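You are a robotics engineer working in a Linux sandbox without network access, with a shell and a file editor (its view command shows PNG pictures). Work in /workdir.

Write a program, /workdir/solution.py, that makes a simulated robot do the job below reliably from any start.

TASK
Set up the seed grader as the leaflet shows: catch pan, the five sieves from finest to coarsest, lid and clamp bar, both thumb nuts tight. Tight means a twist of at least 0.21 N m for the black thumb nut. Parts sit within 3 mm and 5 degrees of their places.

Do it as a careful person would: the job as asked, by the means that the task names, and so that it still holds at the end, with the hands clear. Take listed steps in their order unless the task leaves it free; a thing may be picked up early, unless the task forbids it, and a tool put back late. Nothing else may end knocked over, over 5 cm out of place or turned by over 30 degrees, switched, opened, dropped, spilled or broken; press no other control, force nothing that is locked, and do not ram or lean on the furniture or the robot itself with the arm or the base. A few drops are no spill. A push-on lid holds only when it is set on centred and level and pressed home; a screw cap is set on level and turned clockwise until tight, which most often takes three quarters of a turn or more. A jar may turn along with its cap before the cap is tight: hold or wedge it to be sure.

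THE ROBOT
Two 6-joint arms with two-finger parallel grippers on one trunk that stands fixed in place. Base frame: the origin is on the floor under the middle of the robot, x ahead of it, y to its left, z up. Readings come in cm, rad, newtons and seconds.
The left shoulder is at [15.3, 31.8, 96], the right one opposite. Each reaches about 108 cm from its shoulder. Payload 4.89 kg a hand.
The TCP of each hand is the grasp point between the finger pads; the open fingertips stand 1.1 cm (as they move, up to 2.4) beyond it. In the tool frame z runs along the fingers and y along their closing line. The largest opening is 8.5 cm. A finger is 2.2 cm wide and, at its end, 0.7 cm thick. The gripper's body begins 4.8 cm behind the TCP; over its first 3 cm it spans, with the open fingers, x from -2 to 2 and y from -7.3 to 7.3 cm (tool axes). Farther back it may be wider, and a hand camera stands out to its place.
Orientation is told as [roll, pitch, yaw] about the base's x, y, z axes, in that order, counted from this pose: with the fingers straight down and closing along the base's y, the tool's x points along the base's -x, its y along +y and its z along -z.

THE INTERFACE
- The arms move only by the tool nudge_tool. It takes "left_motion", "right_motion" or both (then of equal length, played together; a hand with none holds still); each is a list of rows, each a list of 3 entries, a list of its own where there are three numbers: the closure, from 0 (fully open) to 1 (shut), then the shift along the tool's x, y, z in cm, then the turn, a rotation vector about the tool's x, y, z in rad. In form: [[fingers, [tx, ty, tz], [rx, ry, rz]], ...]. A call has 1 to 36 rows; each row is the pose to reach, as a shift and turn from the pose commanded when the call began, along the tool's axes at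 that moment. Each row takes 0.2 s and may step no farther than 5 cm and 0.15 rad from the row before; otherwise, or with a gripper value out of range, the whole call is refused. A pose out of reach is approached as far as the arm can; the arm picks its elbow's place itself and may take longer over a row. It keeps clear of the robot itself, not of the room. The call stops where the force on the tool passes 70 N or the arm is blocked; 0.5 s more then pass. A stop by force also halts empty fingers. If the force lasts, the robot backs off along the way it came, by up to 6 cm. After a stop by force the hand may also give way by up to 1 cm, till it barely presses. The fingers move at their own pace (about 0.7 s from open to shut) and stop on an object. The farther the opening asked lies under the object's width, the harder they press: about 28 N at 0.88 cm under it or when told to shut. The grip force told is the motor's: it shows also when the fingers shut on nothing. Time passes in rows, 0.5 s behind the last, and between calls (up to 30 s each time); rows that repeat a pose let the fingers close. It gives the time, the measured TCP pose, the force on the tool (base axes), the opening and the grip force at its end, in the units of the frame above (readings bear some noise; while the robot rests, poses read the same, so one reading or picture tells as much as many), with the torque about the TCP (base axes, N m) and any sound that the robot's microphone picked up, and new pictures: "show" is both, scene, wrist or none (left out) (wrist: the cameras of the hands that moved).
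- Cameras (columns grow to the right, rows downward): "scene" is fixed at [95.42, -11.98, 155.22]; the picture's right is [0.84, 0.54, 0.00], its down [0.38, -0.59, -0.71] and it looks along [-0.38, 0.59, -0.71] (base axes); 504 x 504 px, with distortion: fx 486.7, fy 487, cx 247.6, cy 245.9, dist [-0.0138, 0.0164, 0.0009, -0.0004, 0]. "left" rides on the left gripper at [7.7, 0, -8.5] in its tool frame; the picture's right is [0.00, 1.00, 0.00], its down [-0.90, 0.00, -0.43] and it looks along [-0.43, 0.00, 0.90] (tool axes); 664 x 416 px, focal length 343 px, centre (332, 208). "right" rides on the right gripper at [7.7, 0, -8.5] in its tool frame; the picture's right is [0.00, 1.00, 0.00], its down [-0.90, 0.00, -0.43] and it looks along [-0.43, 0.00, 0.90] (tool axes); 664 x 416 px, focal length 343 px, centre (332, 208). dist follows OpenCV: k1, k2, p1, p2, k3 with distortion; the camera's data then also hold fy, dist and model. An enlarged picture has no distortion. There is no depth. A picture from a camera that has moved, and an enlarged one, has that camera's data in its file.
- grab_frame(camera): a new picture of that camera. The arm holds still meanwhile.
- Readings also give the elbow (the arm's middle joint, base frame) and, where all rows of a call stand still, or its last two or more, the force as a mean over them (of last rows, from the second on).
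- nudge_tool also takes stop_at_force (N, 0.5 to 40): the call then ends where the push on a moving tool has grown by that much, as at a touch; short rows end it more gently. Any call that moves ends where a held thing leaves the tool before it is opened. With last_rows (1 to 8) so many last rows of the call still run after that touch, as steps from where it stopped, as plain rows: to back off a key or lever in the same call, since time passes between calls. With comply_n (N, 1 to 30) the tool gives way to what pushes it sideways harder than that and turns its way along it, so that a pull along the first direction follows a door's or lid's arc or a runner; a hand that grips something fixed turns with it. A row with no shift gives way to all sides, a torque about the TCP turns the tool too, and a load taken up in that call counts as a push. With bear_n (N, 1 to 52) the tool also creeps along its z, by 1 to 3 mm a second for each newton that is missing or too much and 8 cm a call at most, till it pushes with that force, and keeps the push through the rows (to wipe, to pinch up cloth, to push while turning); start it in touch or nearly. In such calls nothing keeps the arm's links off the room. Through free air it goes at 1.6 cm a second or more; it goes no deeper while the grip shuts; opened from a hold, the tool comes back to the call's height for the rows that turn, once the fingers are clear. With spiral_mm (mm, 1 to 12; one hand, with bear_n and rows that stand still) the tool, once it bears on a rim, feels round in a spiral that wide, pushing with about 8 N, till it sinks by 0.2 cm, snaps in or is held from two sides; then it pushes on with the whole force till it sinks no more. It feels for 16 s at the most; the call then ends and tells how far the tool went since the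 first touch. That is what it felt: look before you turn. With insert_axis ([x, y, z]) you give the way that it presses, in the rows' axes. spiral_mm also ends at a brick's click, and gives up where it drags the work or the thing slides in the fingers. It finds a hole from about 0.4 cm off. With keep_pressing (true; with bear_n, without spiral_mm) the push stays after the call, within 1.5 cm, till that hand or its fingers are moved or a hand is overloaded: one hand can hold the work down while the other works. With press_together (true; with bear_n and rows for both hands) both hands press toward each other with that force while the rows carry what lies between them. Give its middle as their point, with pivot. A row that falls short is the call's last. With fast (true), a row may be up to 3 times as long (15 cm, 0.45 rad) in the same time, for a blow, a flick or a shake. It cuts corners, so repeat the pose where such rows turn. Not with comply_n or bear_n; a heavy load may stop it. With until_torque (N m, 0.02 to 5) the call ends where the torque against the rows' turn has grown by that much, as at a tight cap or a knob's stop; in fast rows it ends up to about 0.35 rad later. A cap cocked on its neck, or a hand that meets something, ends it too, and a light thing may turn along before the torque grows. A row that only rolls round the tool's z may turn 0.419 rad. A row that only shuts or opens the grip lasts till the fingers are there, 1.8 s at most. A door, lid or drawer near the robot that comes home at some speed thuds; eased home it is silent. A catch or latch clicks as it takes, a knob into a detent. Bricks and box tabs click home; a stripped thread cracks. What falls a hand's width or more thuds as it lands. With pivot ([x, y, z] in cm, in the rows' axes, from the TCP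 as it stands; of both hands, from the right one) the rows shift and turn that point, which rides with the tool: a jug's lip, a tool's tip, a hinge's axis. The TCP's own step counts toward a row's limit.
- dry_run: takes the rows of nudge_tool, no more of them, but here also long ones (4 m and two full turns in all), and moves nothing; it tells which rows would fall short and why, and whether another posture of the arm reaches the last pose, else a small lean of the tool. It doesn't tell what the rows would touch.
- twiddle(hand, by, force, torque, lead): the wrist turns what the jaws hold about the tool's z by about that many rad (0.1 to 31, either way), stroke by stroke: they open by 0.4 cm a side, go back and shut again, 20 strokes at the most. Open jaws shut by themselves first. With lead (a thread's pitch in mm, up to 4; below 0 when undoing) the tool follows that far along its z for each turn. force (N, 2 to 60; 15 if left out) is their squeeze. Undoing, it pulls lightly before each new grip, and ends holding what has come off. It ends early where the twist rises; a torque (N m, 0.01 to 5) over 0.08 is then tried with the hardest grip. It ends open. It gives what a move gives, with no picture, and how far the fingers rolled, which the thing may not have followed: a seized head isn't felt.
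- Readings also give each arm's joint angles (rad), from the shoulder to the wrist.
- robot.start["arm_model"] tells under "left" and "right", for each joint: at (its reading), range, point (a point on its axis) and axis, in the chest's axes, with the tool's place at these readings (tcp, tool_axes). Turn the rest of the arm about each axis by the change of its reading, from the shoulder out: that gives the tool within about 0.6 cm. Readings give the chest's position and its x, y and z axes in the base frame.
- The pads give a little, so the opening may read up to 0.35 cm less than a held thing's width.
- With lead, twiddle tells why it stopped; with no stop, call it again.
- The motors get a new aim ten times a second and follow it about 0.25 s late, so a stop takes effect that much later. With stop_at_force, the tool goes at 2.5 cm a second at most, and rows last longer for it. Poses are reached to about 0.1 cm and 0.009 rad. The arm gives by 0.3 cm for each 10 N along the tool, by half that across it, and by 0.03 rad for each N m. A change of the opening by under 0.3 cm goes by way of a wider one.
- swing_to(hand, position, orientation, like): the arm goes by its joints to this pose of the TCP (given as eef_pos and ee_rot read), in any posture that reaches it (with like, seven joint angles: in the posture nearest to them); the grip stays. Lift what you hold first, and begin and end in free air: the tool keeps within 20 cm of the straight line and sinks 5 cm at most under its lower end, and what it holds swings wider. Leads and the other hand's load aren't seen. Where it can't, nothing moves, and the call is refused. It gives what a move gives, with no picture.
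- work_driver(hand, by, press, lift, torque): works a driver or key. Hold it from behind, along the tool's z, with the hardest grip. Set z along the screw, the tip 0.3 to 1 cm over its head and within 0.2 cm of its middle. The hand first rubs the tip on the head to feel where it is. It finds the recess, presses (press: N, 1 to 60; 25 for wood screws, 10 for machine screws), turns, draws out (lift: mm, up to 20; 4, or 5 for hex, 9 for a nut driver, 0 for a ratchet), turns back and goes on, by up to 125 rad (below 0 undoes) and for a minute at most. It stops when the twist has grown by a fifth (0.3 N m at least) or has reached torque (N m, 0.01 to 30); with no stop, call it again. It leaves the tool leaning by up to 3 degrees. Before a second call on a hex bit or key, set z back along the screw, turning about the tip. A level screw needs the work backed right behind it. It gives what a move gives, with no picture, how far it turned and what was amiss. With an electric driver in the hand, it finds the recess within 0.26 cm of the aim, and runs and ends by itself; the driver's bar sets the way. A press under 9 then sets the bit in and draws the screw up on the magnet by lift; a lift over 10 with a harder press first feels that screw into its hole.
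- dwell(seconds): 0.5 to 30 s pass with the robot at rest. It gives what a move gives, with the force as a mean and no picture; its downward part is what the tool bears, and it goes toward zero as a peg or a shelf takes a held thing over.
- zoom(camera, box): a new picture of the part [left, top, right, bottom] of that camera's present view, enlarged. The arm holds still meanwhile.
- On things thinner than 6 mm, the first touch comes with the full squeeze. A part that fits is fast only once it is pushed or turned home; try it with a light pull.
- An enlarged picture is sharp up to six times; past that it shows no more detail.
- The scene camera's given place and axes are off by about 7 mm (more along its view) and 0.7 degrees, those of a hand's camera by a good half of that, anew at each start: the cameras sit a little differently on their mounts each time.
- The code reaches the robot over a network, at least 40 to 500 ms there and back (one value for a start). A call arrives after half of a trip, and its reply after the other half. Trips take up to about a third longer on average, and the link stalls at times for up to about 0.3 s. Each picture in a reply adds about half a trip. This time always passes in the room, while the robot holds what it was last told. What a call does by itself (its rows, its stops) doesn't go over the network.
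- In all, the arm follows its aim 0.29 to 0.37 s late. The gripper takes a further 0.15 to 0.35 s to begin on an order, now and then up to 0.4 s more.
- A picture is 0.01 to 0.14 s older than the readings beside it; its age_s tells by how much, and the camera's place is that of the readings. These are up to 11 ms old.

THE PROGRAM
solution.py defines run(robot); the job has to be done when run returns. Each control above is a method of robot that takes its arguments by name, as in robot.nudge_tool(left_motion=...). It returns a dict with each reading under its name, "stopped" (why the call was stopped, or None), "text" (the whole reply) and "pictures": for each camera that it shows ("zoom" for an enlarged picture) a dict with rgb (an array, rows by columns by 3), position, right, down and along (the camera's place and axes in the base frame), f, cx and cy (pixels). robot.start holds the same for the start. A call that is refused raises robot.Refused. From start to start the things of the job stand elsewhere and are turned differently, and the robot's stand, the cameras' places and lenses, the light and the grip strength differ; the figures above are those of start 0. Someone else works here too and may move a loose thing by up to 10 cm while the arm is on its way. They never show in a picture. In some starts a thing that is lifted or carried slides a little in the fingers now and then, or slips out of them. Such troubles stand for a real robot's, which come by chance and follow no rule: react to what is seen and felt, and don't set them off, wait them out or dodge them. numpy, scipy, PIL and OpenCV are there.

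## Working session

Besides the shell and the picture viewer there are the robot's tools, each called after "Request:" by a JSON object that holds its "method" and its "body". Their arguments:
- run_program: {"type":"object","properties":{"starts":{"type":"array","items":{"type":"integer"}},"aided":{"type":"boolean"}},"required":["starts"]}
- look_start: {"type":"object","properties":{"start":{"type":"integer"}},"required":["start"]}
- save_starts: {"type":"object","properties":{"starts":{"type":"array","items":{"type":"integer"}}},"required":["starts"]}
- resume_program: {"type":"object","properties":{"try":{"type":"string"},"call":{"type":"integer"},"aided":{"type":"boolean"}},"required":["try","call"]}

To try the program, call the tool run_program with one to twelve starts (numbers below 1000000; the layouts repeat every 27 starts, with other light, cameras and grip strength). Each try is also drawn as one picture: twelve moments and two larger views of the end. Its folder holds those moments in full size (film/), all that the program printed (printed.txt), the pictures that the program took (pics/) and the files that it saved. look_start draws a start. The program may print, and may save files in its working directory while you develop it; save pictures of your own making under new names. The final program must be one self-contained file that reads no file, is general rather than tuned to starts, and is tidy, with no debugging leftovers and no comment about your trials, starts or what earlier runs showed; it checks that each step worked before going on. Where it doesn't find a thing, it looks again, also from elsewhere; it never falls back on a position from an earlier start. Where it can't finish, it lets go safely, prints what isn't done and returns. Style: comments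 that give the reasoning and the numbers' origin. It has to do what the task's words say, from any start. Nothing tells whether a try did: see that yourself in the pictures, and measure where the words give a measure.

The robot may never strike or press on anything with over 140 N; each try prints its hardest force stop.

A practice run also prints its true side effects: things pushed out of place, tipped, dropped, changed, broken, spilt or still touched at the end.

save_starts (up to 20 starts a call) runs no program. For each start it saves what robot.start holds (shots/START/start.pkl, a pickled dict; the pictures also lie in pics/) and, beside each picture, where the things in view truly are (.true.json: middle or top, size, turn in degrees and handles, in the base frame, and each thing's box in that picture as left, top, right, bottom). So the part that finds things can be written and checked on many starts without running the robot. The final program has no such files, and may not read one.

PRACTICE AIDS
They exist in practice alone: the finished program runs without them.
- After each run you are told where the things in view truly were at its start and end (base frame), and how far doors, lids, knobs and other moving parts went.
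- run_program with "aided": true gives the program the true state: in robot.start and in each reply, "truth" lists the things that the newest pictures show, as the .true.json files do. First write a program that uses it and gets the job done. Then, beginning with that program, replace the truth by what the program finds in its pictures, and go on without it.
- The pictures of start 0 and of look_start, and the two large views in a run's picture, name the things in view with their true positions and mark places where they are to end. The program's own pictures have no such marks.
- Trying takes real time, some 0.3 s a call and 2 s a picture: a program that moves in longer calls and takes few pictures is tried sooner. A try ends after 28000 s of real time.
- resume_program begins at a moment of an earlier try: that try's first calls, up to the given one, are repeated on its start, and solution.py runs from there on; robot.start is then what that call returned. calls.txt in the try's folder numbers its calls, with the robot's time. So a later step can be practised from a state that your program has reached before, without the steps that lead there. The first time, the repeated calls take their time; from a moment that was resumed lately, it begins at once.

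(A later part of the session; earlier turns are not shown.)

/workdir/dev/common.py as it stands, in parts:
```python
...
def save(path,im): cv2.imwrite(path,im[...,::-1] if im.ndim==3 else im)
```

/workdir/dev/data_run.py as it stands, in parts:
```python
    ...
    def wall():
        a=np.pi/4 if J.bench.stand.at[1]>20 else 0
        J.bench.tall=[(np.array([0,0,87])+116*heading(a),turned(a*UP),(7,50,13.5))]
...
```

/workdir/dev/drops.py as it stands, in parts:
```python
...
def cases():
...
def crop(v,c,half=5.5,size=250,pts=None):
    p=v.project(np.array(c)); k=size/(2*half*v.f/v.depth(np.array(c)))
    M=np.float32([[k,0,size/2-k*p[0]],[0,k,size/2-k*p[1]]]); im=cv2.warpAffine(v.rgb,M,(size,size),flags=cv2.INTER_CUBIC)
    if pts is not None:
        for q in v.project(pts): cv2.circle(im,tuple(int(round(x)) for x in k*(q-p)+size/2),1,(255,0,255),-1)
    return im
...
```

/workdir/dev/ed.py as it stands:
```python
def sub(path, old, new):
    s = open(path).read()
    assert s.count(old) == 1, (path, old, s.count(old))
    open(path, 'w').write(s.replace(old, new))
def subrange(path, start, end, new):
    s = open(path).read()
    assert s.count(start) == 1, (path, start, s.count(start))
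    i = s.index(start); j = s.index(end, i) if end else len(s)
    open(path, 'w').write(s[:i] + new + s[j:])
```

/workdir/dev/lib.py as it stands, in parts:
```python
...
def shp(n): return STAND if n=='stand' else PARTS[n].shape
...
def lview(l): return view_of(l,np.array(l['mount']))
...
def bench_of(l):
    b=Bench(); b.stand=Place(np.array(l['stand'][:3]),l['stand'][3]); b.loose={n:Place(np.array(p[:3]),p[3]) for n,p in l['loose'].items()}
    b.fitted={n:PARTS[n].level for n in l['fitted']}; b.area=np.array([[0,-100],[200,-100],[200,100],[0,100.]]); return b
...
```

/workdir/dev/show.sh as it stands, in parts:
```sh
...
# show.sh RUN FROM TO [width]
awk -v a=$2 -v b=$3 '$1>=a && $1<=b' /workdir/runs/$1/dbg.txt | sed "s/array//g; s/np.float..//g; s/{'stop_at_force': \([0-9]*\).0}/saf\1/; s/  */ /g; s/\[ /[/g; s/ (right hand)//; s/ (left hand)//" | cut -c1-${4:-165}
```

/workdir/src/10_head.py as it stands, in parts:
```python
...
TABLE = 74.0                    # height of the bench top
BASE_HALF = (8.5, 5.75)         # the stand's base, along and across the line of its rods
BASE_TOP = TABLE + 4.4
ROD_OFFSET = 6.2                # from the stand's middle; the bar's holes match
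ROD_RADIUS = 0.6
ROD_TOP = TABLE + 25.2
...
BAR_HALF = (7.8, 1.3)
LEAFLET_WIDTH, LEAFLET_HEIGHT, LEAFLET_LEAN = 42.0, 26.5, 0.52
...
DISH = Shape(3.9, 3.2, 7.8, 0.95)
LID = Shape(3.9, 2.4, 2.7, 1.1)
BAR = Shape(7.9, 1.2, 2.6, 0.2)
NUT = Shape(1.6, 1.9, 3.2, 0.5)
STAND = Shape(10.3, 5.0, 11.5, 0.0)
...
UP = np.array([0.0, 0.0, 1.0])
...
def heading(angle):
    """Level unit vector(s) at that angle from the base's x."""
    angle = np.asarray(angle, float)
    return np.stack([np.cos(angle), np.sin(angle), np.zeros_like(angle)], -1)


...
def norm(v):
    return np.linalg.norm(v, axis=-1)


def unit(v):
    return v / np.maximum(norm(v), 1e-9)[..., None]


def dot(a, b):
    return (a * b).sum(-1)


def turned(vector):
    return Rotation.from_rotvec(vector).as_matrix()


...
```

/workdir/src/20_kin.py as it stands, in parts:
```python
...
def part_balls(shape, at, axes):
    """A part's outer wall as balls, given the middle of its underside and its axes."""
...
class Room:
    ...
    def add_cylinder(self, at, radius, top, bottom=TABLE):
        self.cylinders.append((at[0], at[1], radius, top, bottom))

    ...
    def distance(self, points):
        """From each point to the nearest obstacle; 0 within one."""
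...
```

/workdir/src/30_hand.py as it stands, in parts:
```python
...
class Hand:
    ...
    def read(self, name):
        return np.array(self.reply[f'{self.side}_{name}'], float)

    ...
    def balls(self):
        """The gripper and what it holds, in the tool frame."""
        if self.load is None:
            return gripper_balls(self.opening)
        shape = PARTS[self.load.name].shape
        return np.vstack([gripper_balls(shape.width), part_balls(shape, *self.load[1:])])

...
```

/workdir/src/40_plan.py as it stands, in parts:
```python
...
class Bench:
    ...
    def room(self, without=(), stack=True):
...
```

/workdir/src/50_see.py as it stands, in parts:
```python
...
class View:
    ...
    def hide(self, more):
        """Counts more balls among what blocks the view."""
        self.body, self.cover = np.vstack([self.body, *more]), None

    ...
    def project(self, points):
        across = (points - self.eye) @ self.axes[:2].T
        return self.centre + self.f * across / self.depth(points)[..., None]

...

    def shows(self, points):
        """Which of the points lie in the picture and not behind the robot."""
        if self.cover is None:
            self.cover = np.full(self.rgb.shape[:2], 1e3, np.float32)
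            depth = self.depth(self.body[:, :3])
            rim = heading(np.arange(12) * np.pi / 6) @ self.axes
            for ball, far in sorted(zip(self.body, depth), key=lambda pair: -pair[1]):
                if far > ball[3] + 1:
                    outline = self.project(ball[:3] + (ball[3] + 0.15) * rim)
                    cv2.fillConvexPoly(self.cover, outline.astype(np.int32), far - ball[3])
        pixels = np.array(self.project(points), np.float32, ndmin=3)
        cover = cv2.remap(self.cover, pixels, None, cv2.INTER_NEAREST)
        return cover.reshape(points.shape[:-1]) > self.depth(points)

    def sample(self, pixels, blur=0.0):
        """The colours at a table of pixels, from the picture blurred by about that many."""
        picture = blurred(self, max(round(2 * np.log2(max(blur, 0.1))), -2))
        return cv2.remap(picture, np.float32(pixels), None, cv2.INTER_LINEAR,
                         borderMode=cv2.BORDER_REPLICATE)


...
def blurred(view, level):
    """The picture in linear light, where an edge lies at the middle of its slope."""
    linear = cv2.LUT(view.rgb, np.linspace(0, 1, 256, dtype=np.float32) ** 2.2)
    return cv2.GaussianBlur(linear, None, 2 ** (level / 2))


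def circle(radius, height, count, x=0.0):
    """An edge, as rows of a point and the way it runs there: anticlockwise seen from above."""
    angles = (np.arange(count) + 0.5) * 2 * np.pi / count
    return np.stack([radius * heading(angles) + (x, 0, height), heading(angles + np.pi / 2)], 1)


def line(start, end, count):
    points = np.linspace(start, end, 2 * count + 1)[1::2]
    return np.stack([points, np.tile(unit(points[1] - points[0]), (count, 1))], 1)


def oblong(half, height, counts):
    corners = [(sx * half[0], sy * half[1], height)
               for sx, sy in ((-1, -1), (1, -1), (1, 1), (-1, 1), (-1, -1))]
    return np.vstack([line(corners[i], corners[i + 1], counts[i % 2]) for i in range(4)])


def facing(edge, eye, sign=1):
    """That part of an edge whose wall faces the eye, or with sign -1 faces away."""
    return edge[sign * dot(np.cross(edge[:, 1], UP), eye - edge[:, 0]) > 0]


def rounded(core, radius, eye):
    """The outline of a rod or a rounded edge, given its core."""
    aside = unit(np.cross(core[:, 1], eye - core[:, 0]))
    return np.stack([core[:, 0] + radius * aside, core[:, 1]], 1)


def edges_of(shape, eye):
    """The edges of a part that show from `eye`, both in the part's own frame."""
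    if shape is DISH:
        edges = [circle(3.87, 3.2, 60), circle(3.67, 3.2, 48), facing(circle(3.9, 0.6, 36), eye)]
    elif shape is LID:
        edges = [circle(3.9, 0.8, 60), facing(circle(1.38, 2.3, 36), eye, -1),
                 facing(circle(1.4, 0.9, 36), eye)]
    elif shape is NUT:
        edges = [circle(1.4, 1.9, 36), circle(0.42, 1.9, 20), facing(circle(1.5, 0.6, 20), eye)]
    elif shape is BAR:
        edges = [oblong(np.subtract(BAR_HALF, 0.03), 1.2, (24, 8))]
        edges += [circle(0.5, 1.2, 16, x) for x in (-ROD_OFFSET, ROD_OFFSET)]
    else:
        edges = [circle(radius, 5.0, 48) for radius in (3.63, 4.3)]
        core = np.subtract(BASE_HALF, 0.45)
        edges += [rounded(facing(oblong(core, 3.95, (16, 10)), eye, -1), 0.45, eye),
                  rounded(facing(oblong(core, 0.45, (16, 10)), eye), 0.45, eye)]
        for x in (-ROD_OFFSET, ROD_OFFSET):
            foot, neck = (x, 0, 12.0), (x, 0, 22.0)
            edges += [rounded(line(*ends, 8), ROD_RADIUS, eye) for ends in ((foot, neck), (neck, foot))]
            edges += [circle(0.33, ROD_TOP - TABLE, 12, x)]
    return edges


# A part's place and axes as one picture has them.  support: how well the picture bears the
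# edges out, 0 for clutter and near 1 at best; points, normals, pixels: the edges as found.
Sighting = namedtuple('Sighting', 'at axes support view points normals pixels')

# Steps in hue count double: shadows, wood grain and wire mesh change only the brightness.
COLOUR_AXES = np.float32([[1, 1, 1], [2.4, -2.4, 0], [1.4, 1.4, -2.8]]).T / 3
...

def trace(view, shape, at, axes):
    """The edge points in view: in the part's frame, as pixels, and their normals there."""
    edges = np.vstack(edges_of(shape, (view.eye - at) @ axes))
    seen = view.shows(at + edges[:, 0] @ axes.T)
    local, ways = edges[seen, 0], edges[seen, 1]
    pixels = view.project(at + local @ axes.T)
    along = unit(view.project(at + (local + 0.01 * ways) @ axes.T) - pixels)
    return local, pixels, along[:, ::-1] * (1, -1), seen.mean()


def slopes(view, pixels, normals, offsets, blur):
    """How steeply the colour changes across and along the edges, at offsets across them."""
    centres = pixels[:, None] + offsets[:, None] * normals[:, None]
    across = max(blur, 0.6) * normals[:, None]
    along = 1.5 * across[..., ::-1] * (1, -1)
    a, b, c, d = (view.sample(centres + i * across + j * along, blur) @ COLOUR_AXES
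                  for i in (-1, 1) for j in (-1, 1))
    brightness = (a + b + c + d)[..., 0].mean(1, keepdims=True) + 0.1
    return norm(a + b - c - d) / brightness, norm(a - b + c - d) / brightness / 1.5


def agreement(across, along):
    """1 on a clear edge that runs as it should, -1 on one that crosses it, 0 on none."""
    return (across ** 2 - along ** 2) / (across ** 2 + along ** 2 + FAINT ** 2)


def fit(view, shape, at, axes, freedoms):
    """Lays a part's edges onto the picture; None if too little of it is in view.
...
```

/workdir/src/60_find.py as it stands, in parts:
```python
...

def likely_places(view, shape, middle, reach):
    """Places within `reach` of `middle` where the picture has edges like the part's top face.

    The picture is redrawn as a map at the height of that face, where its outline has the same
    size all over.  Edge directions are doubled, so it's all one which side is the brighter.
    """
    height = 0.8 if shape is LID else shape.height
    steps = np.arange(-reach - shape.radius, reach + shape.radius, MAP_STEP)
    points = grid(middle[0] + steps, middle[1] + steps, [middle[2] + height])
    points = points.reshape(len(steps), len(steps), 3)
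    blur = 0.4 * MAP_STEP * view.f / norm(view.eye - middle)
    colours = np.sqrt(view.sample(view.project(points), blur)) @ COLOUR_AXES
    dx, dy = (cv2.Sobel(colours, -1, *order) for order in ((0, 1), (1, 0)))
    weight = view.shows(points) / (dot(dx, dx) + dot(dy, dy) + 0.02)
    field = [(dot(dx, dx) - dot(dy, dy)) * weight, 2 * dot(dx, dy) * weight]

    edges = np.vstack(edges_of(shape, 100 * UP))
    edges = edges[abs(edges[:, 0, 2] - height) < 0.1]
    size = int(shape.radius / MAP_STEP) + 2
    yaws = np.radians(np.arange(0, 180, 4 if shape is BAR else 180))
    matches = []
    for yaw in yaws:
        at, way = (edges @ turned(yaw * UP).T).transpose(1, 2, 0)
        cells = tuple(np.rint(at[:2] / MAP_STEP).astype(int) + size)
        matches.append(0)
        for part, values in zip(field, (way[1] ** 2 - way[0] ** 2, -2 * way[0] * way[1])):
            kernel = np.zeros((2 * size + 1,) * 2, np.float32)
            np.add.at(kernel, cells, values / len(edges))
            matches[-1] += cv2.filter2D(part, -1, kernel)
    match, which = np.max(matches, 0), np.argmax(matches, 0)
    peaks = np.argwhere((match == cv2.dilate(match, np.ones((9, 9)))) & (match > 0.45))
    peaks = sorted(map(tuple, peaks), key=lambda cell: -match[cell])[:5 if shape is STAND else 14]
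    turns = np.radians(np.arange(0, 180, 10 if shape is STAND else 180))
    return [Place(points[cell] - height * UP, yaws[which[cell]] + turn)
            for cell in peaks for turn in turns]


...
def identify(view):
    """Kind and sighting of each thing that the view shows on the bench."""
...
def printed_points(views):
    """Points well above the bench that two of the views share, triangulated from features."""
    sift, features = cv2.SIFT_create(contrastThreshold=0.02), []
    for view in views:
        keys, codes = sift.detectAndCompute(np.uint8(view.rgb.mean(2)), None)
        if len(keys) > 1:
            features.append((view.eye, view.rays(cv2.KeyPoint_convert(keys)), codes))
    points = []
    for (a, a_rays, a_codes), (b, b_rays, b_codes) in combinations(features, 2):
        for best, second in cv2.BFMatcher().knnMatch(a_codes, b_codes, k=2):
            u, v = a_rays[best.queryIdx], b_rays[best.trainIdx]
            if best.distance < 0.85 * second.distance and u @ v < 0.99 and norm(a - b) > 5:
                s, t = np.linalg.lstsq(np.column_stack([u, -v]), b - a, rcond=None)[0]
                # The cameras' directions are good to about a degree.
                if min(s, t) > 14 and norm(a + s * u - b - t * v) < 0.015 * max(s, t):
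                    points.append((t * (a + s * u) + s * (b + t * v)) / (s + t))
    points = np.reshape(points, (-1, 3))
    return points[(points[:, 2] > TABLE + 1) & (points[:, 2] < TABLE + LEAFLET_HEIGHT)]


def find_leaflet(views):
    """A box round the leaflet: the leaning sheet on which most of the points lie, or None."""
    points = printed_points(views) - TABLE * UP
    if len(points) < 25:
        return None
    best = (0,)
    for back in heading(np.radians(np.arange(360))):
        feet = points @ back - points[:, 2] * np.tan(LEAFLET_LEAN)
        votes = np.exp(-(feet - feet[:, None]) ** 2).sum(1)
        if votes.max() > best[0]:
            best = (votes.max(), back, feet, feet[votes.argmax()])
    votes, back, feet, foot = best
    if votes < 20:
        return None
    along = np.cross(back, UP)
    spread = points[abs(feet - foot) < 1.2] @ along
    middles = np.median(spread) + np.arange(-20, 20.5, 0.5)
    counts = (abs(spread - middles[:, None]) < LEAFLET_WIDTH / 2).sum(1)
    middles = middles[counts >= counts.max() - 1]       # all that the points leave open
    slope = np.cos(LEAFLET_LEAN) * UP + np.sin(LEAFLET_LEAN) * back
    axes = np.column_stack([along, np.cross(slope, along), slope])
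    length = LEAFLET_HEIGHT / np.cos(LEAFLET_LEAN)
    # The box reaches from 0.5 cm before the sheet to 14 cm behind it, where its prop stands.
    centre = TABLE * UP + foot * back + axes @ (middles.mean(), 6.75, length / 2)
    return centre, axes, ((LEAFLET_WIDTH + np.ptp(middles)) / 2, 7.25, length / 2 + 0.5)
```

View /tmp/a.png

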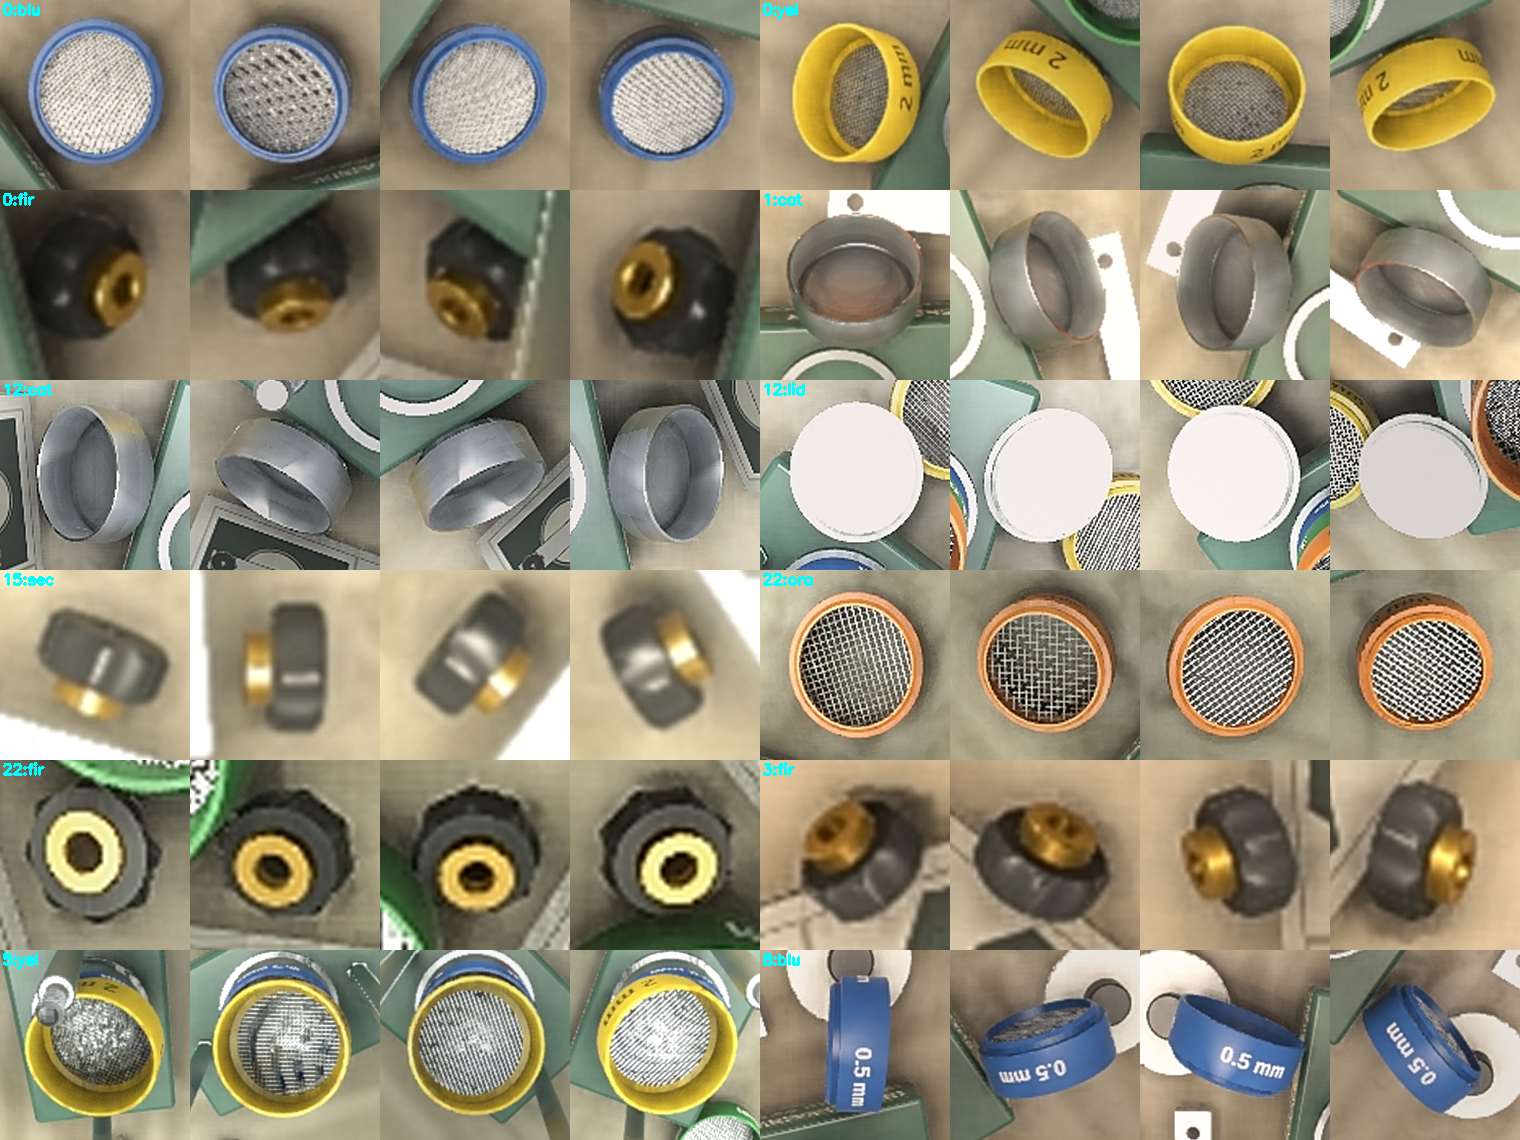

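```bash
cd /workdir; cp -r src dev/src_v4; cat > /tmp/e.py <<'E'
exec(open('dev/ed.py').read())
sub('src/60_find.py', "(points[:, 2] > TABLE + 1) &", "(points[:, 2] > TABLE + 2.5) &")
subrange('src/60_find.py', "    along = np.cross(back, UP)\n", None, '''    along, slope = np.cross(back, UP), np.cos(LEAFLET_LEAN) * UP + np.sin(LEAFLET_LEAN) * back
    origin, length = TABLE * UP + foot * back, LEAFLET_HEIGHT / np.cos(LEAFLET_LEAN)

    # Its sides are the two lines up the sheet, a width apart, that the views show best.
    step, evidence = 0.2, 0
    offsets = np.median(points[abs(feet - foot) < 1.2] @ along) + np.arange(-40, 40, step)
    lines = origin + offsets[:, None, None] * along + np.arange(1, length)[:, None] * slope
    for view in views:
        pixels, normals = (np.vstack(part) for part in in_picture(view, lines, slope))
        merit = agreement(*slopes(view, pixels, normals, np.zeros(1), 1.5))
        merit = (merit.reshape(len(lines), -1) * view.shows(lines)).mean(1)
        evidence = evidence + cv2.dilate(merit, np.ones((5, 1)))[:, 0]
    apart = round(LEAFLET_WIDTH / step)
    sides = np.array([evidence[:-apart], evidence[apart:]])
    middle = offsets[(sides.min(0) + sides.mean(0)).argmax()] + LEAFLET_WIDTH / 2
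    # The box reaches from 0.5 cm before the sheet to 14 cm behind it, where its prop stands.
    axes = np.column_stack([along, np.cross(slope, along), slope])
    return (origin + axes @ (middle, 6.75, length / 2), axes,
            (LEAFLET_WIDTH / 2 + 0.5, 7.25, length / 2 + 0.5))


''')
subrange('src/50_see.py', "def edges_of(shape, eye):", "# A part's place and axes as one", '''def edges_of(shape, eye):
    """The edges of a part that show from `eye`, both in the part's own frame."""
    if shape is BAR:                    # top face and holes; upside down it is the same
        return [oblong(np.subtract(BAR_HALF, 0.03), 1.2, (24, 8)),
                circle(0.5, 1.2, 16, -ROD_OFFSET), circle(0.5, 1.2, 16, ROD_OFFSET)]
    if shape is STAND:                  # the pan's ring, the base's rounded edges, the rods
        core = np.subtract(BASE_HALF, 0.45)
        edges = [circle(3.63, 5.0, 48), circle(4.3, 5.0, 48),
                 rounded(facing(oblong(core, 3.95, (16, 10)), eye, -1), 0.45, eye),
                 rounded(facing(oblong(core, 0.45, (16, 10)), eye), 0.45, eye)]
        for x in (-ROD_OFFSET, ROD_OFFSET):
            edges += [rounded(line((x, 0, a), (x, 0, b), 8), ROD_RADIUS, eye)
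                      for a, b in ((12.0, 22.0), (22.0, 12.0))]
            edges += [circle(0.33, ROD_TOP - TABLE, 12, x)]
        return edges
    if eye[2] < shape.height:           # from below: the foot, and the wall's near edges
        foot = {DISH: (3.55, 3.15), LID: (3.55,), NUT: (0.9, 0.42)}[shape]
        radius, top = {DISH: (3.9, 3.2), LID: (3.9, 0.8), NUT: (1.5, 1.8)}[shape]
        return [*(circle(ring, 0.0, 36) for ring in foot), circle(radius, 0.6, 60),
                facing(circle(radius, top, 60), eye)]
    if shape is DISH:                   # the rim's two edges, and the wall's lower one
        return [circle(3.87, 3.2, 60), circle(3.67, 3.2, 48), facing(circle(3.9, 0.6, 36), eye)]
    if shape is LID:                    # the plate, and the knob's outline
        return [circle(3.9, 0.8, 60), facing(circle(1.38, 2.3, 36), eye, -1),
                facing(circle(1.4, 0.9, 36), eye)]
    return [circle(1.4, 1.9, 36), circle(0.42, 1.9, 20), facing(circle(1.5, 0.6, 20), eye)]


''')
subrange('src/50_see.py', "def trace(view", "def slopes(", '''def in_picture(view, points, ways):
    """The pixels of points on edges that run those ways, and the edges' normals there."""
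    pixels = view.project(points)
    return pixels, unit(view.project(points + 0.01 * ways) - pixels)[..., ::-1] * (1, -1)


def trace(view, shape, at, axes):
    """The edge points in view: in the part's frame, as pixels, their normals, and their share."""
    edges = np.vstack(edges_of(shape, (view.eye - at) @ axes))
    seen = view.shows(at + edges[:, 0] @ axes.T)
    local, ways = edges[seen, 0], edges[seen, 1]
    return local, *in_picture(view, at + local @ axes.T, ways @ axes.T), seen.mean()


''')
sub('src/60_find.py', '''def likely_places(view, shape, middle, reach):
    """Places within `reach` of `middle` where the picture has edges like the part's top face.

    The picture is redrawn as a map at the height of that face, where its outline has the same
    size all over.  Edge directions are doubled, so it's all one which side is the brighter.
    """
''', '''def doubled(x, y):
    """A direction at twice its angle, so that it's all one which side of an edge is brighter."""
    return np.stack([x * x - y * y, 2 * x * y], -1)


def edge_field(picture):
    """The doubled normal of the edge at each pixel, of length 1 where there is a clear one."""
    colours = np.sqrt(picture) @ COLOUR_AXES
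    dx, dy = cv2.Sobel(colours, -1, 1, 0), cv2.Sobel(colours, -1, 0, 1)
    return doubled(dx, dy).sum(2) / (dot(dx, dx) + dot(dy, dy) + 0.02)[..., None]


def likely_places(view, shape, middle, reach):
    """Places within `reach` of `middle` where the picture has edges like the part's top face.

    The picture is redrawn as a map at the height of that face, where its outline has the same
    size all over.
    """
''')
subrange('src/60_find.py', "    colours = np.sqrt(view.sample(view.project(points), blur))", "\n    edges = np.vstack(edges_of(shape, 100", '''    field = edge_field(view.sample(view.project(points), blur)) * view.shows(points)[..., None]
''')
subrange('src/60_find.py', "        matches.append(0)\n", "    match, which =", '''        kernel = np.zeros((2 * size + 1, 2 * size + 1, 2), np.float32)
        np.add.at(kernel, cells, doubled(-way[0], way[1]) / len(edges))    # x runs down the map
        matches.append(sum(cv2.filter2D(field[..., i], -1, kernel[..., i]) for i in (0, 1)))
''')
E
python3 /tmp/e.py; cat > src/65_fallen.py <<'E'
# ------------------------------------------------------------------------------------------
# Finding a part that has fallen, and may lie any way up
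# ------------------------------------------------------------------------------------------
SIGHT_LINES = Rotation.random(150, random_state=0).apply(UP)


@lru_cache(maxsize=None)
def outlines(shape, count):
    """So many edge points about the part's middle, as seen along each of the sight lines."""
    middle = shape.height / 2 * UP
    edges = [np.vstack(edges_of(shape, middle + 35 * sight)) for sight in SIGHT_LINES]
    return np.array([edge[np.arange(count) * len(edge) // count] for edge in edges]) - (middle, 0 * UP)


def half_height(shape, axes):
    """How far a part with these axes reaches below its middle."""
    ahead, aside, up = np.moveaxis(abs(axes[..., 2, :]), -1, 0)
    if shape is BAR:
        return BAR_HALF[0] * ahead + BAR_HALF[1] * aside + shape.height / 2 * up
    return shape.radius * np.hypot(ahead, aside) + shape.height / 2 * up


def likeness(fields, shape, middles, axes, count):
    """How well the views' edge fields bear out each of these poses of a part."""
    total = 0
    for view, field in fields.items():
        sights = np.einsum('ni,nij->nj', view.eye - middles, axes)
        edges = outlines(shape, count)[(sights @ SIGHT_LINES.T).argmax(1)]
        points, ways = (edges[:, :, i] @ axes.transpose(0, 2, 1) for i in (0, 1))
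        pixels, normals = in_picture(view, middles[:, None] + points, ways)
        found = cv2.remap(field, np.float32(pixels), None, cv2.INTER_LINEAR)
        total = total + (found * doubled(normals[..., 0], normals[..., 1])).sum((1, 2))
    return total


def guesses(shape, around, seat, random, count):
    """Random poses in which a part may have come to rest: on the bench, or at its seat."""
    tilts = random.choice([0, np.pi / 2, np.pi, *np.linspace(0.2, 2.9, 9)], count)
    seated = random.random(count) < 0.1
    tilts[seated] /= 8
    if shape is BAR:
        tilts /= 5
    axes = Rotation.from_euler('yz', np.column_stack([tilts, random.uniform(0, 7, count)])).as_matrix()
    middles = around + random.uniform(-1, 1, (count, 3)) * (20, 20, 0)
    middles[:, 2] += half_height(shape, axes)
    middles[seated] = seat + shape.height / 2 * UP + random.normal(size=(seated.sum(), 3))
    return middles, axes


def locate(views, shape, around, seat):
    """The place and axes of a part within 20 cm of `around`, however it lies, and its support.

    Many random poses are tried on blurred edges.  The best are varied, step by step, as the
    edges get sharper and the worse ones drop out.
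    """
    random = np.random.default_rng(0)
    sharp = {view: edge_field(blurred(view, -1)) * (view.covered() > 100)[..., None] for view in views}

    def fields_for(spread):
        return {view: cv2.GaussianBlur(field, None, spread * view.f / norm(view.eye - around))
                for view, field in sharp.items()}

    spread, kept = PAR['s0'] * min(shape.radius, 4) ** 0.5, []
    fields = fields_for(spread)
    for _ in range(PAR['n']):
        middles, axes = guesses(shape, around, seat, random, 4000)
        best = np.argsort(-likeness(fields, shape, middles, axes, 24))[:PAR['k']]
        kept.append((middles[best], axes[best]))
    middles, axes = (np.concatenate(part) for part in zip(*kept))
    for spread in np.geomspace(spread, 0.04, 8):
        fields = fields_for(spread)
        merit = likeness(fields, shape, middles, axes, 48)
        for _ in range(12 + 3000 // len(merit)):
            steps = random.normal(size=(2, len(merit), 3)) * spread * random.exponential(0.7, (len(merit), 1))
            trial = middles + steps[0], turned(steps[1] * 1.5 / shape.radius) @ axes
            trial[0][:, 2] = np.maximum(trial[0][:, 2], TABLE + half_height(shape, trial[1]) - 0.4)
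            gain = likeness(fields, shape, *trial, 48) - merit
            middles[gain > 0], axes[gain > 0] = trial[0][gain > 0], trial[1][gain > 0]
            merit += gain.clip(0)
        best = np.argsort(-merit)[:max(int(0.55 * len(merit)), 12)]
        middles, axes = middles[best], axes[best]
    places = middles - shape.height / 2 * axes[..., 2]
    supports = []
    for at, frame in zip(places, axes):
        fits = [fit(view, shape, at, frame, 0.1 * np.eye(2, 6)) for view in views]
        fits = [seen.support for seen in fits if seen]
        supports.append(sum(fits) / max(len(fits), 2))
    best = np.argmax(supports)
    return places[best], axes[best], supports[best]


E
cat > /tmp/e.py <<'E'
exec(open('dev/ed.py').read())
subrange('src/50_see.py', "    def shows(self, points):", "    def sample(", '''    def covered(self):
        """For each pixel, the depth of what blocks the view there; 1000 where nothing does."""
        if self.cover is None:
            self.cover = np.full(self.rgb.shape[:2], 1e3, np.float32)
            depth = self.depth(self.body[:, :3])
            rim = heading(np.arange(12) * np.pi / 6) @ self.axes
            for ball, far in sorted(zip(self.body, depth), key=lambda pair: -pair[1]):
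                if far > ball[3] + 1:
                    outline = self.project(ball[:3] + (ball[3] + 0.15) * rim)
                    cv2.fillConvexPoly(self.cover, outline.astype(np.int32), far - ball[3])
        return self.cover

    def shows(self, points):
        """Which of the points lie in the picture and not behind the robot."""
        pixels = np.array(self.project(points), np.float32, ndmin=3)
        cover = cv2.remap(self.covered(), pixels, None, cv2.INTER_NEAREST)
        return cover.reshape(points.shape[:-1]) > self.depth(points)

''')
E
python3 /tmp/e.py
cat > dev/t_fall.py <<'E'
exec(open('/workdir/dev/drops.py').read().split("if __name__")[0])
PAR=dict(s0=0.2,n=60,k=15)
ids=[a for a in sys.argv[1:] if ':' in a]; PAR.update({a.split('=')[0]:eval(a.split('=')[1]) for a in sys.argv[1:] if '=' in a})
rows=[]
C=cases()
for x in C[PAR.get('h',0)::PAR.get('m',1)]:
    if ids and x['id'] not in ids: continue
    L=x['L']; L=[L[0],L[1],L[-1]] if len(L)>3 else L
    V=[lview(l) for l in L]; b=bench_of(L[0]); sh=shp(x['name']); T=x['truth']; c=np.array(T['centre'])
    if norm((c-x['at'])[:2])>22: continue
    others=[]
    for l in L:
        for t in l['truth']:
            if norm(np.array(t['centre'])-c)>0.3 and any(k in t['name'] for k in('sieve','pan','clamp bar','thumb nut')) and t not in others: others.append(t)
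    for v in V:
        for t in others:
            n='lid' if 'lid' in t['name'] else 'first nut' if 'nut' in t['name'] else t['name']; s=shp(n)
            if 5<t['tilt']<175 and s is not BAR: v.hide([balls(t['centre'],s.radius)])
            else: v.hide([part_balls(s,np.array(t['centre'])-s.height/2*UP,turned(np.radians(t['yaw'])*UP))])
    seat=b.stand.at*(1,1,0)+UP*(BASE_TOP+2.6*len(x['fitted']))
    t0=time.time(); at,ax,sup=locate(V,sh,np.append(x['at'][:2],TABLE),seat); m=at+ax[:,2]*sh.height/2
    ident=[(w,round(s.support,2)) for v in V[:2] for w,s in identify(v) if norm((s.at-c)[:2])<2] if PAR.get('id') else ''
    print(x['id'],'ok ' if norm(m-c)<0.4 and abs(np.degrees(np.arccos(ax[2,2]))-T['tilt'])<10 else 'BAD','z',c[2],'d%.0f'%norm((c-x['at'])[:2]),m-c,'tilt',T['tilt'],round(np.degrees(np.arccos(ax[2,2]))),'sup %.2f'%sup,len(V),'%.0fs'%(time.time()-t0),ident,flush=True)
    if ids: rows.append(np.hstack([crop(v,m,sh.radius*1.6,240,at+trace(v,sh,at,ax)[0]@ax.T) for v in (V+V)[:3]]))
if rows:
    if len(rows)%2: rows.append(rows[0]*0)
    save('/tmp/a.png',np.vstack([np.hstack(rows[i:i+2]) for i in range(0,len(rows),2)]))
E
(python3 dev/t_fall.py h=0 m=2 id=1 > /tmp/o1 2>&1 & python3 dev/t_fall.py h=1 m=2 id=1 > /tmp/o2 2>&1; wait; cat /tmp/o1 /tmp/o2 | sed 's/np.float..//g')
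```

```text
0:blu ok  z 75.6 d8 [-0.09  0.01 -0.04] tilt 180 177 sup 0.68 3 8s [('blue sieve', (0.48)), ('blue sieve', (0.52))]
0:ora ok  z 75.6 d20 [-0.05  0.04 -0.03] tilt 0 3 sup 0.74 3 8s [('orange sieve', (0.74)), ('orange sieve', (0.68))]
0:cla BAD z 77.4 d7 [-0.09  0.05  0.03] tilt 164 13 sup 0.79 3 9s []
0:sec ok  z 74.9 d9 [-0.05  0.06  0.1 ] tilt 0 2 sup 0.78 3 7s [('nut', (0.78)), ('nut', (0.79))]
1:blu ok  z 80.0 d1 [ 0.12 -0.13 -0.34] tilt 0 6 sup 0.66 3 8s [('stand', (0.54)), ('stand', (0.55))]
1:sec BAD z 79.9 d7 [14.13 -0.83 -4.2 ] tilt 180 122 sup 0.48 3 7s []
12:yel ok  z 76.2 d12 [0.02 0.08 0.08] tilt 171 169 sup 0.73 3 8s [('yellow sieve', (0.51))]
15:blu ok  z 83.2 d0 [ 0.01  0.11 -0.08] tilt 0 0 sup 0.82 3 8s [('catch pan', (0.52)), ('catch pan', (0.51))]
15:fir ok  z 80.0 d2 [0.02 0.08 0.04] tilt 0 2 sup 0.67 3 8s []
22:cat BAD z 77.5 d1 [-7.14  4.76 -0.41] tilt 48 7 sup 0.51 3 9s []
22:ora ok  z 75.6 d8 [0.13 0.07 0.02] tilt 180 178 sup 0.77 3 8s [('orange sieve', (0.57)), ('orange sieve', (0.56))]
22:cla BAD z 75.3 d6 [1.3  1.14 2.23] tilt 90 74 sup 0.46 3 6s []
22:sec ok  z 74.9 d3 [0.08 0.01 0.12] tilt 180 178 sup 0.76 3 8s [('nut', (0.71))]
3:yel ok  z 85.8 d0 [-0.05  0.02  0.08] tilt 0 1 sup 0.81 3 8s []
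3:fir BAD z 75.6 d13 [ 1.18 -5.14  0.34] tilt 90 56 sup 0.55 3 7s []
5:gre ok  z 75.6 d9 [ 0.09 -0.03 -0.16] tilt 0 1 sup 0.72 3 8s [('green sieve', (0.75)), ('green sieve', (0.92))]
5:cla ok  z 74.6 d4 [ 0.09 -0.11  0.02] tilt 0 2 sup 0.86 3 7s [('clamp bar', (0.91)), ('clamp bar', (0.86))]
8:blu BAD z 78.8 d4 [18.31 14.8  -1.16] tilt 87 50 sup 0.51 3 7s []
8:red BAD z 79.3 d3 [22.72 -6.19 -1.23] tilt 23 118 sup 0.59 3 7s [('orange sieve', (0.53))]
8:fir BAD z 74.9 d18 [ 2.65 -8.31  0.42] tilt 0 9 sup 0.48 3 7s [('nut', (0.75))]
0:yel ok  z 77.4 d2 [-0.08  0.06  0.09] tilt 44 44 sup 0.75 3 8s []
0:lid ok  z 75.2 d12 [-0.1   0.03  0.09] tilt 0 0 sup 0.95 3 9s [('lid', (0.94)), ('lid', (0.95))]
0:fir BAD z 75.8 d3 [ -2.61 -15.38   0.01] tilt 133 68 sup 0.50 3 8s []
1:cat BAD z 78.0 d2 [ 8.55  0.52 -1.81] tilt 53 16 sup 0.49 3 8s []
1:fir BAD z 79.9 d3 [ 2.94 -9.79 -3.39] tilt 180 87 sup 0.47 3 8s []
12:cat BAD z 77.5 d5 [-8.84 -1.96 -0.76] tilt 46 10 sup 0.51 3 9s []
12:lid ok  z 77.7 d4 [-0.07 -0.    0.22] tilt 168 167 sup 0.72 3 7s []
15:cla BAD z 74.6 d2 [-0.05  0.07 -0.03] tilt 180 3 sup 0.84 3 8s [('clamp bar', (0.84)), ('clamp bar', (0.81))]
15:sec BAD z 75.6 d3 [ 3.27 -7.72 -0.25] tilt 90 2 sup 0.50 3 8s []
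22:gre ok  z 77.6 d5 [ 0.08  0.06 -0.01] tilt 48 48 sup 0.69 3 8s []
22:lid BAD z 88.0 d0 [ -9.41   0.82 -10.36] tilt 0 99 sup 0.40 3 7s []
22:fir ok  z 74.9 d12 [0.02 0.06 0.09] tilt 180 176 sup 0.74 3 7s [('nut', (0.72))]
3:blu ok  z 75.6 d3 [ 0.03 -0.01 -0.2 ] tilt 0 1 sup 0.78 3 9s [('blue sieve', (0.83)), ('blue sieve', (0.6))]
3:red BAD z 78.5 d2 [2.82 2.32 0.36] tilt 15 82 sup 0.38 3 8s [('red sieve', (0.47))]
5:yel ok  z 85.5 d1 [ 0.18 -0.16  0.1 ] tilt 15 15 sup 0.50 3 8s []
8:gre BAD z 83.5 d0 [21.04 -4.77 -5.47] tilt 13 118 sup 0.45 3 7s [('catch pan', (0.5))]
8:cla ok  z 74.6 d1 [ 0.02 -0.06  0.13] tilt 0 0 sup 0.91 3 7s [('clamp bar', (0.92)), ('clamp bar', (0.9))]
```

```bash
cd /workdir; python3 dev/t_fall.py 22:cat 1:cat 3:fir 8:blu 8:fir 15:sec 0:fir 22:lid 2>&1 | tail -1
```

```text
8:fir BAD z 74.9 d18 [ 2.65 -8.31  0.42] tilt 0 9 sup 0.48 3 4s 
```

View /tmp/a.png

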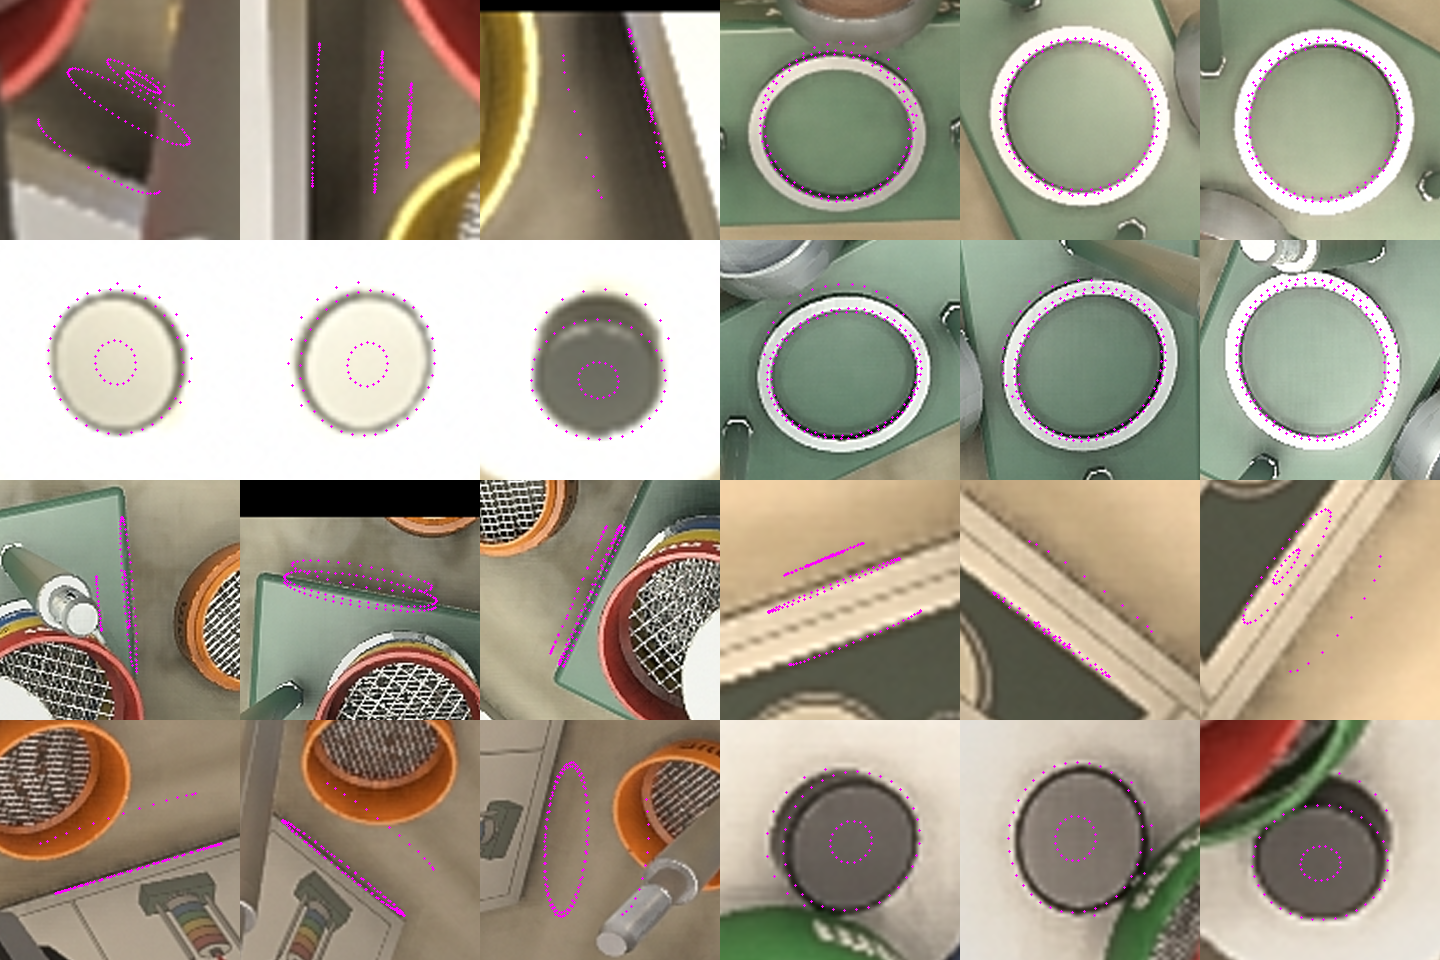

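```bash
cd /workdir; cat > /tmp/e.py <<'E'
exec(open('dev/ed.py').read())
subrange('src/65_fallen.py', "@lru_cache(maxsize=None)\ndef outlines", "def half_height", '''@lru_cache(maxsize=None)
def outlines(shape, count):
    """So many edge points about the part's middle, as seen along each of the sight lines.

    Seen from the side, a round part also shows the outline of its wall.
    """
    middle, result = shape.height / 2 * UP, []
    for sight in SIGHT_LINES:
        eye = middle + 35 * sight
        edges, walls = edges_of(shape, eye), round(24 * norm(sight[:2]) ** 2)
        if walls and shape in (DISH, NUT):
            ends = 0.7 * UP, (shape.height - 0.1) * UP
            edges += [rounded(line(*ends[::way], walls), shape.radius, eye) for way in (1, -1)]
        edges = np.vstack(edges) - (middle, 0 * UP)
        result.append(edges[np.arange(count) * len(edges) // count])
    return np.array(result)


''')
subrange('src/65_fallen.py', "        total = total + (found *", "def guesses", '''        wanted = doubled(normals[..., 0], normals[..., 1])
        total = total + (found * (wanted - PAR['c'] * wanted.mean(1, keepdims=True))).sum((1, 2)) / count
    return total


''')
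sub('src/65_fallen.py', "def locate(views, shape, around, seat):", "def locate(views, shape, around, seat, room):")
sub('src/65_fallen.py', "best = np.argsort(-likeness(fields, shape, middles, axes, 24))", "best = np.argsort(-likeness(fields, shape, middles, axes, 24) * (room.distance(middles) > 0.1))")
sub('src/65_fallen.py', "gain = likeness(fields, shape, *trial, 48) - merit", "gain = likeness(fields, shape, *trial, 48) * (room.distance(trial[0]) > 0.1) - merit")
sub('src/65_fallen.py', "        middles, axes = guesses(shape, around, seat, random, 4000)\n", "        middles, axes = guesses(shape, around, seat, random, 4000)\n        if 'near' in PAR: middles = PAR['near'] + random.normal(size=middles.shape) * 0.15\n")
sub('src/65_fallen.py', "    best = np.argmax(supports)\n    return places[best], axes[best], supports[best]", "    return places[0], axes[0], np.array([merit.max() / len(views), supports[0]])")
s=open('dev/t_fall.py').read()
s=s.replace("PAR=dict(","PAR=dict(c=1,")
s=s.replace("    for v in V:\n        for t in others:","    b.loose={}; b.fitted={}; room=b.room()\n    for t in others:\n        if 'bar' not in t['name'] and not 5<t['tilt']<175: room.add_cylinder(t['centre'],1.6 if 'nut' in t['name'] else 3.9,t['foot_top_z'][1],t['foot_top_z'][0])\n    for v in V:\n        for t in others if PAR.get('hide') else []:")
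s=s.replace("    t0=time.time(); at,ax,sup=locate(V,sh,np.append(x['at'][:2],TABLE),seat)","    P0=dict(PAR); PAR.update(near=c,n=1,k=100); at0,ax0,sup0=locate(V,sh,np.append(x['at'][:2],TABLE),seat,room); PAR=P0\n    t0=time.time(); at,ax,sup=locate(V,sh,np.append(x['at'][:2],TABLE),seat,room)")
s=s.replace("'sup %.2f'%sup,len(V)","sup,'| seeded %.1f %d'%(norm(at0+ax0[:,2]*sh.height/2-c),np.degrees(np.arccos(ax0[2,2]))),sup0")
s=s.replace("c=np.array(T['centre'])","c=np.array(T['centre'])\n    if sh is BAR: T['tilt']=min(T['tilt'],180-T['tilt'])")
s=s.replace("m-c,'tilt'","'%.2f'%norm(m-c),'tilt'")
open('dev/t_fall.py','w').write(s)
E
python3 /tmp/e.py; cat > dev/tf.sh <<'E'
python3 dev/t_fall.py h=0 m=2 "$@" > /tmp/o1 2>&1 & python3 dev/t_fall.py h=1 m=2 "$@" > /tmp/o2 2>&1; wait; cat /tmp/o1 /tmp/o2 | sed 's/np.float..//g' | sort -k2,2 -k1,1
E
sh dev/tf.sh
```

```text
                                                             ~~~~~~^^^^^^^^^^^^^^^^^^^^^^^^^^^^^^^^^^^^^^^^^^^^^
                                                             ~~~~~~^^^^^^^^^^^^^^^^^^^^^^^^^^^^^^^^^^^^^^^^^^^^^
  File "/workdir/dev/t_fall.py", line 25, in <module>
  File "/workdir/dev/t_fall.py", line 25, in <module>
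  File "<string>", line 1248, in outlines
  File "<string>", line 1248, in outlines
  File "<string>", line 1267, in likeness
  File "<string>", line 1267, in likeness
  File "<string>", line 1308, in locate
  File "<string>", line 1308, in locate
  File "<string>", line 860, in line
  File "<string>", line 860, in line
Traceback (most recent call last):
Traceback (most recent call last):
IndexError: index 1 is out of bounds for axis 0 with size 1
IndexError: index 1 is out of bounds for axis 0 with size 1
```

```bash
cd /workdir; sed -i 's/np.tile(unit(points\[1\] - points\[0\]), (count, 1))/np.tile(unit(np.subtract(end, start)), (count, 1))/' src/50_see.py; sh dev/tf.sh
```

```text
                                                                                                                                                                                                                            ~~~~~~~~~~~~~~~~~~^~~~~~~~~~~~~~~~~~~~~~~~~~~~~~~~~~~~~~~~~~~~~~~~~~~~~~~~~~~~~~~~~~~
  File "/workdir/dev/t_fall.py", line 28, in <module>
    print(x['id'],'ok ' if norm(m-c)<0.4 and abs(np.degrees(np.arccos(ax[2,2]))-T['tilt'])<10 else 'BAD','z',c[2],'d%.0f'%norm((c-x['at'])[:2]),'%.2f'%norm(m-c),'tilt',T['tilt'],round(np.degrees(np.arccos(ax[2,2]))),sup,'| seeded %.1f %d'%(norm(at0+ax0[:,2]*sh.height/2-c),np.degrees(np.arccos(ax0[2,2]))),sup0,'%.0fs'%(time.time()-t0),ident,flush=True)
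  print(x['id'],'ok ' if norm(m-c)<0.4 and abs(np.degrees(np.arccos(ax[2,2]))-T['tilt'])<10 else 'BAD','z',c[2],'d%.0f'%norm((c-x['at'])[:2]),'%.2f'%norm(m-c),'tilt',T['tilt'],round(np.degrees(np.arccos(ax[2,2]))),sup,'| seeded %.1f %d'%(norm(at0+ax0[:,2]*sh.height/2-c),np.degrees(np.arccos(ax0[2,2]))),sup0,'%.0fs'%(time.time()-t0),ident,flush=True)
Traceback (most recent call last):
12:cat BAD z 77.5 d5 8.54 tilt 46 13 [0.65 0.41] | seeded 0.0 46 [0.73 0.66] 5s 
12:lid BAD z 77.7 d4 12.69 tilt 168 9 [0.64 0.49] | seeded 0.2 166 [0.78 0.71] 5s 
1:blu BAD z 80.0 d1 0.47 tilt 0 7 [0.89 0.63] | seeded 0.4 7 [0.89 0.63] 5s 
1:cat BAD z 78.0 d2 7.97 tilt 53 24 [0.75 0.46] | seeded 0.2 54 [0.71 0.52] 5s 
1:fir BAD z 79.9 d3 9.40 tilt 180 84 [0.51 0.25] | seeded 0.3 166 [0.58 0.59] 5s 
1:sec BAD z 79.9 d7 9.59 tilt 180 2 [0.56 0.39] | seeded 0.3 166 [0.56 0.53] 5s 
22:gre BAD z 77.6 d5 11.93 tilt 48 26 [0.63 0.37] | seeded 0.1 48 [0.81 0.69] 5s 
8:gre BAD z 83.5 d0 7.02 tilt 13 20 [0.68 0.42] | seeded 0.1 14 [0.89 0.74] 5s 
/workdir/dev/t_fall.py:28: RuntimeWarning: invalid value encountered in arccos
ValueError: cannot convert float NaN to integer
0:blu ok  z 75.6 d8 0.08 tilt 180 177 [0.88 0.66] | seeded 0.2 2 [0.88 0.57] 5s 
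0:cla ok  z 77.4 d7 0.12 tilt 16 14 [0.79 0.84] | seeded 0.1 13 [0.79 0.83] 5s 
0:fir ok  z 75.8 d3 0.12 tilt 133 139 [0.53 0.45] | seeded 0.1 141 [0.52 0.43] 4s 
0:lid ok  z 75.2 d12 0.14 tilt 0 1 [0.9  0.95] | seeded 0.1 1 [0.9  0.94] 4s 
0:ora ok  z 75.6 d20 0.09 tilt 0 3 [0.83 0.68] | seeded 0.1 1 [0.84 0.7 ] 5s 
0:sec ok  z 74.9 d9 0.14 tilt 0 1 [0.78 0.76] | seeded 0.1 3 [0.79 0.77] 5s 
0:yel ok  z 77.4 d2 0.15 tilt 44 45 [0.93 0.72] | seeded 0.2 45 [0.93 0.72] 5s 
12:yel ok  z 76.2 d12 0.17 tilt 171 169 [0.81 0.73] | seeded 0.2 11 [0.79 0.5 ] 5s 
15:blu ok  z 83.2 d0 0.15 tilt 0 1 [0.93 0.8 ] | seeded 0.1 1 [0.93 0.79] 5s 
15:cla ok  z 74.6 d2 0.11 tilt 0 2 [0.84 0.81] | seeded 0.1 0 [0.84 0.81] 5s 
15:sec ok  z 75.6 d3 0.09 tilt 90 89 [0.62 0.41] | seeded 0.2 89 [0.62 0.42] 5s 
22:fir ok  z 74.9 d12 0.10 tilt 180 176 [0.81 0.72] | seeded 0.2 176 [0.81 0.72] 5s 
22:lid ok  z 88.0 d0 0.16 tilt 0 0 [0.95 0.93] | seeded 0.1 0 [0.95 0.94] 5s 
3:blu ok  z 75.6 d3 0.11 tilt 0 2 [0.93 0.73] | seeded 0.2 0 [0.94 0.76] 5s 
3:red ok  z 78.5 d2 0.31 tilt 15 15 [0.92 0.58] | seeded 0.1 15 [0.92 0.65] 5s 
5:yel ok  z 85.5 d1 0.09 tilt 15 12 [0.91 0.66] | seeded 0.1 13 [0.91 0.71] 5s 
8:cla ok  z 74.6 d1 0.12 tilt 0 2 [0.85 0.91] | seeded 0.1 1 [0.85 0.91] 5s 
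```

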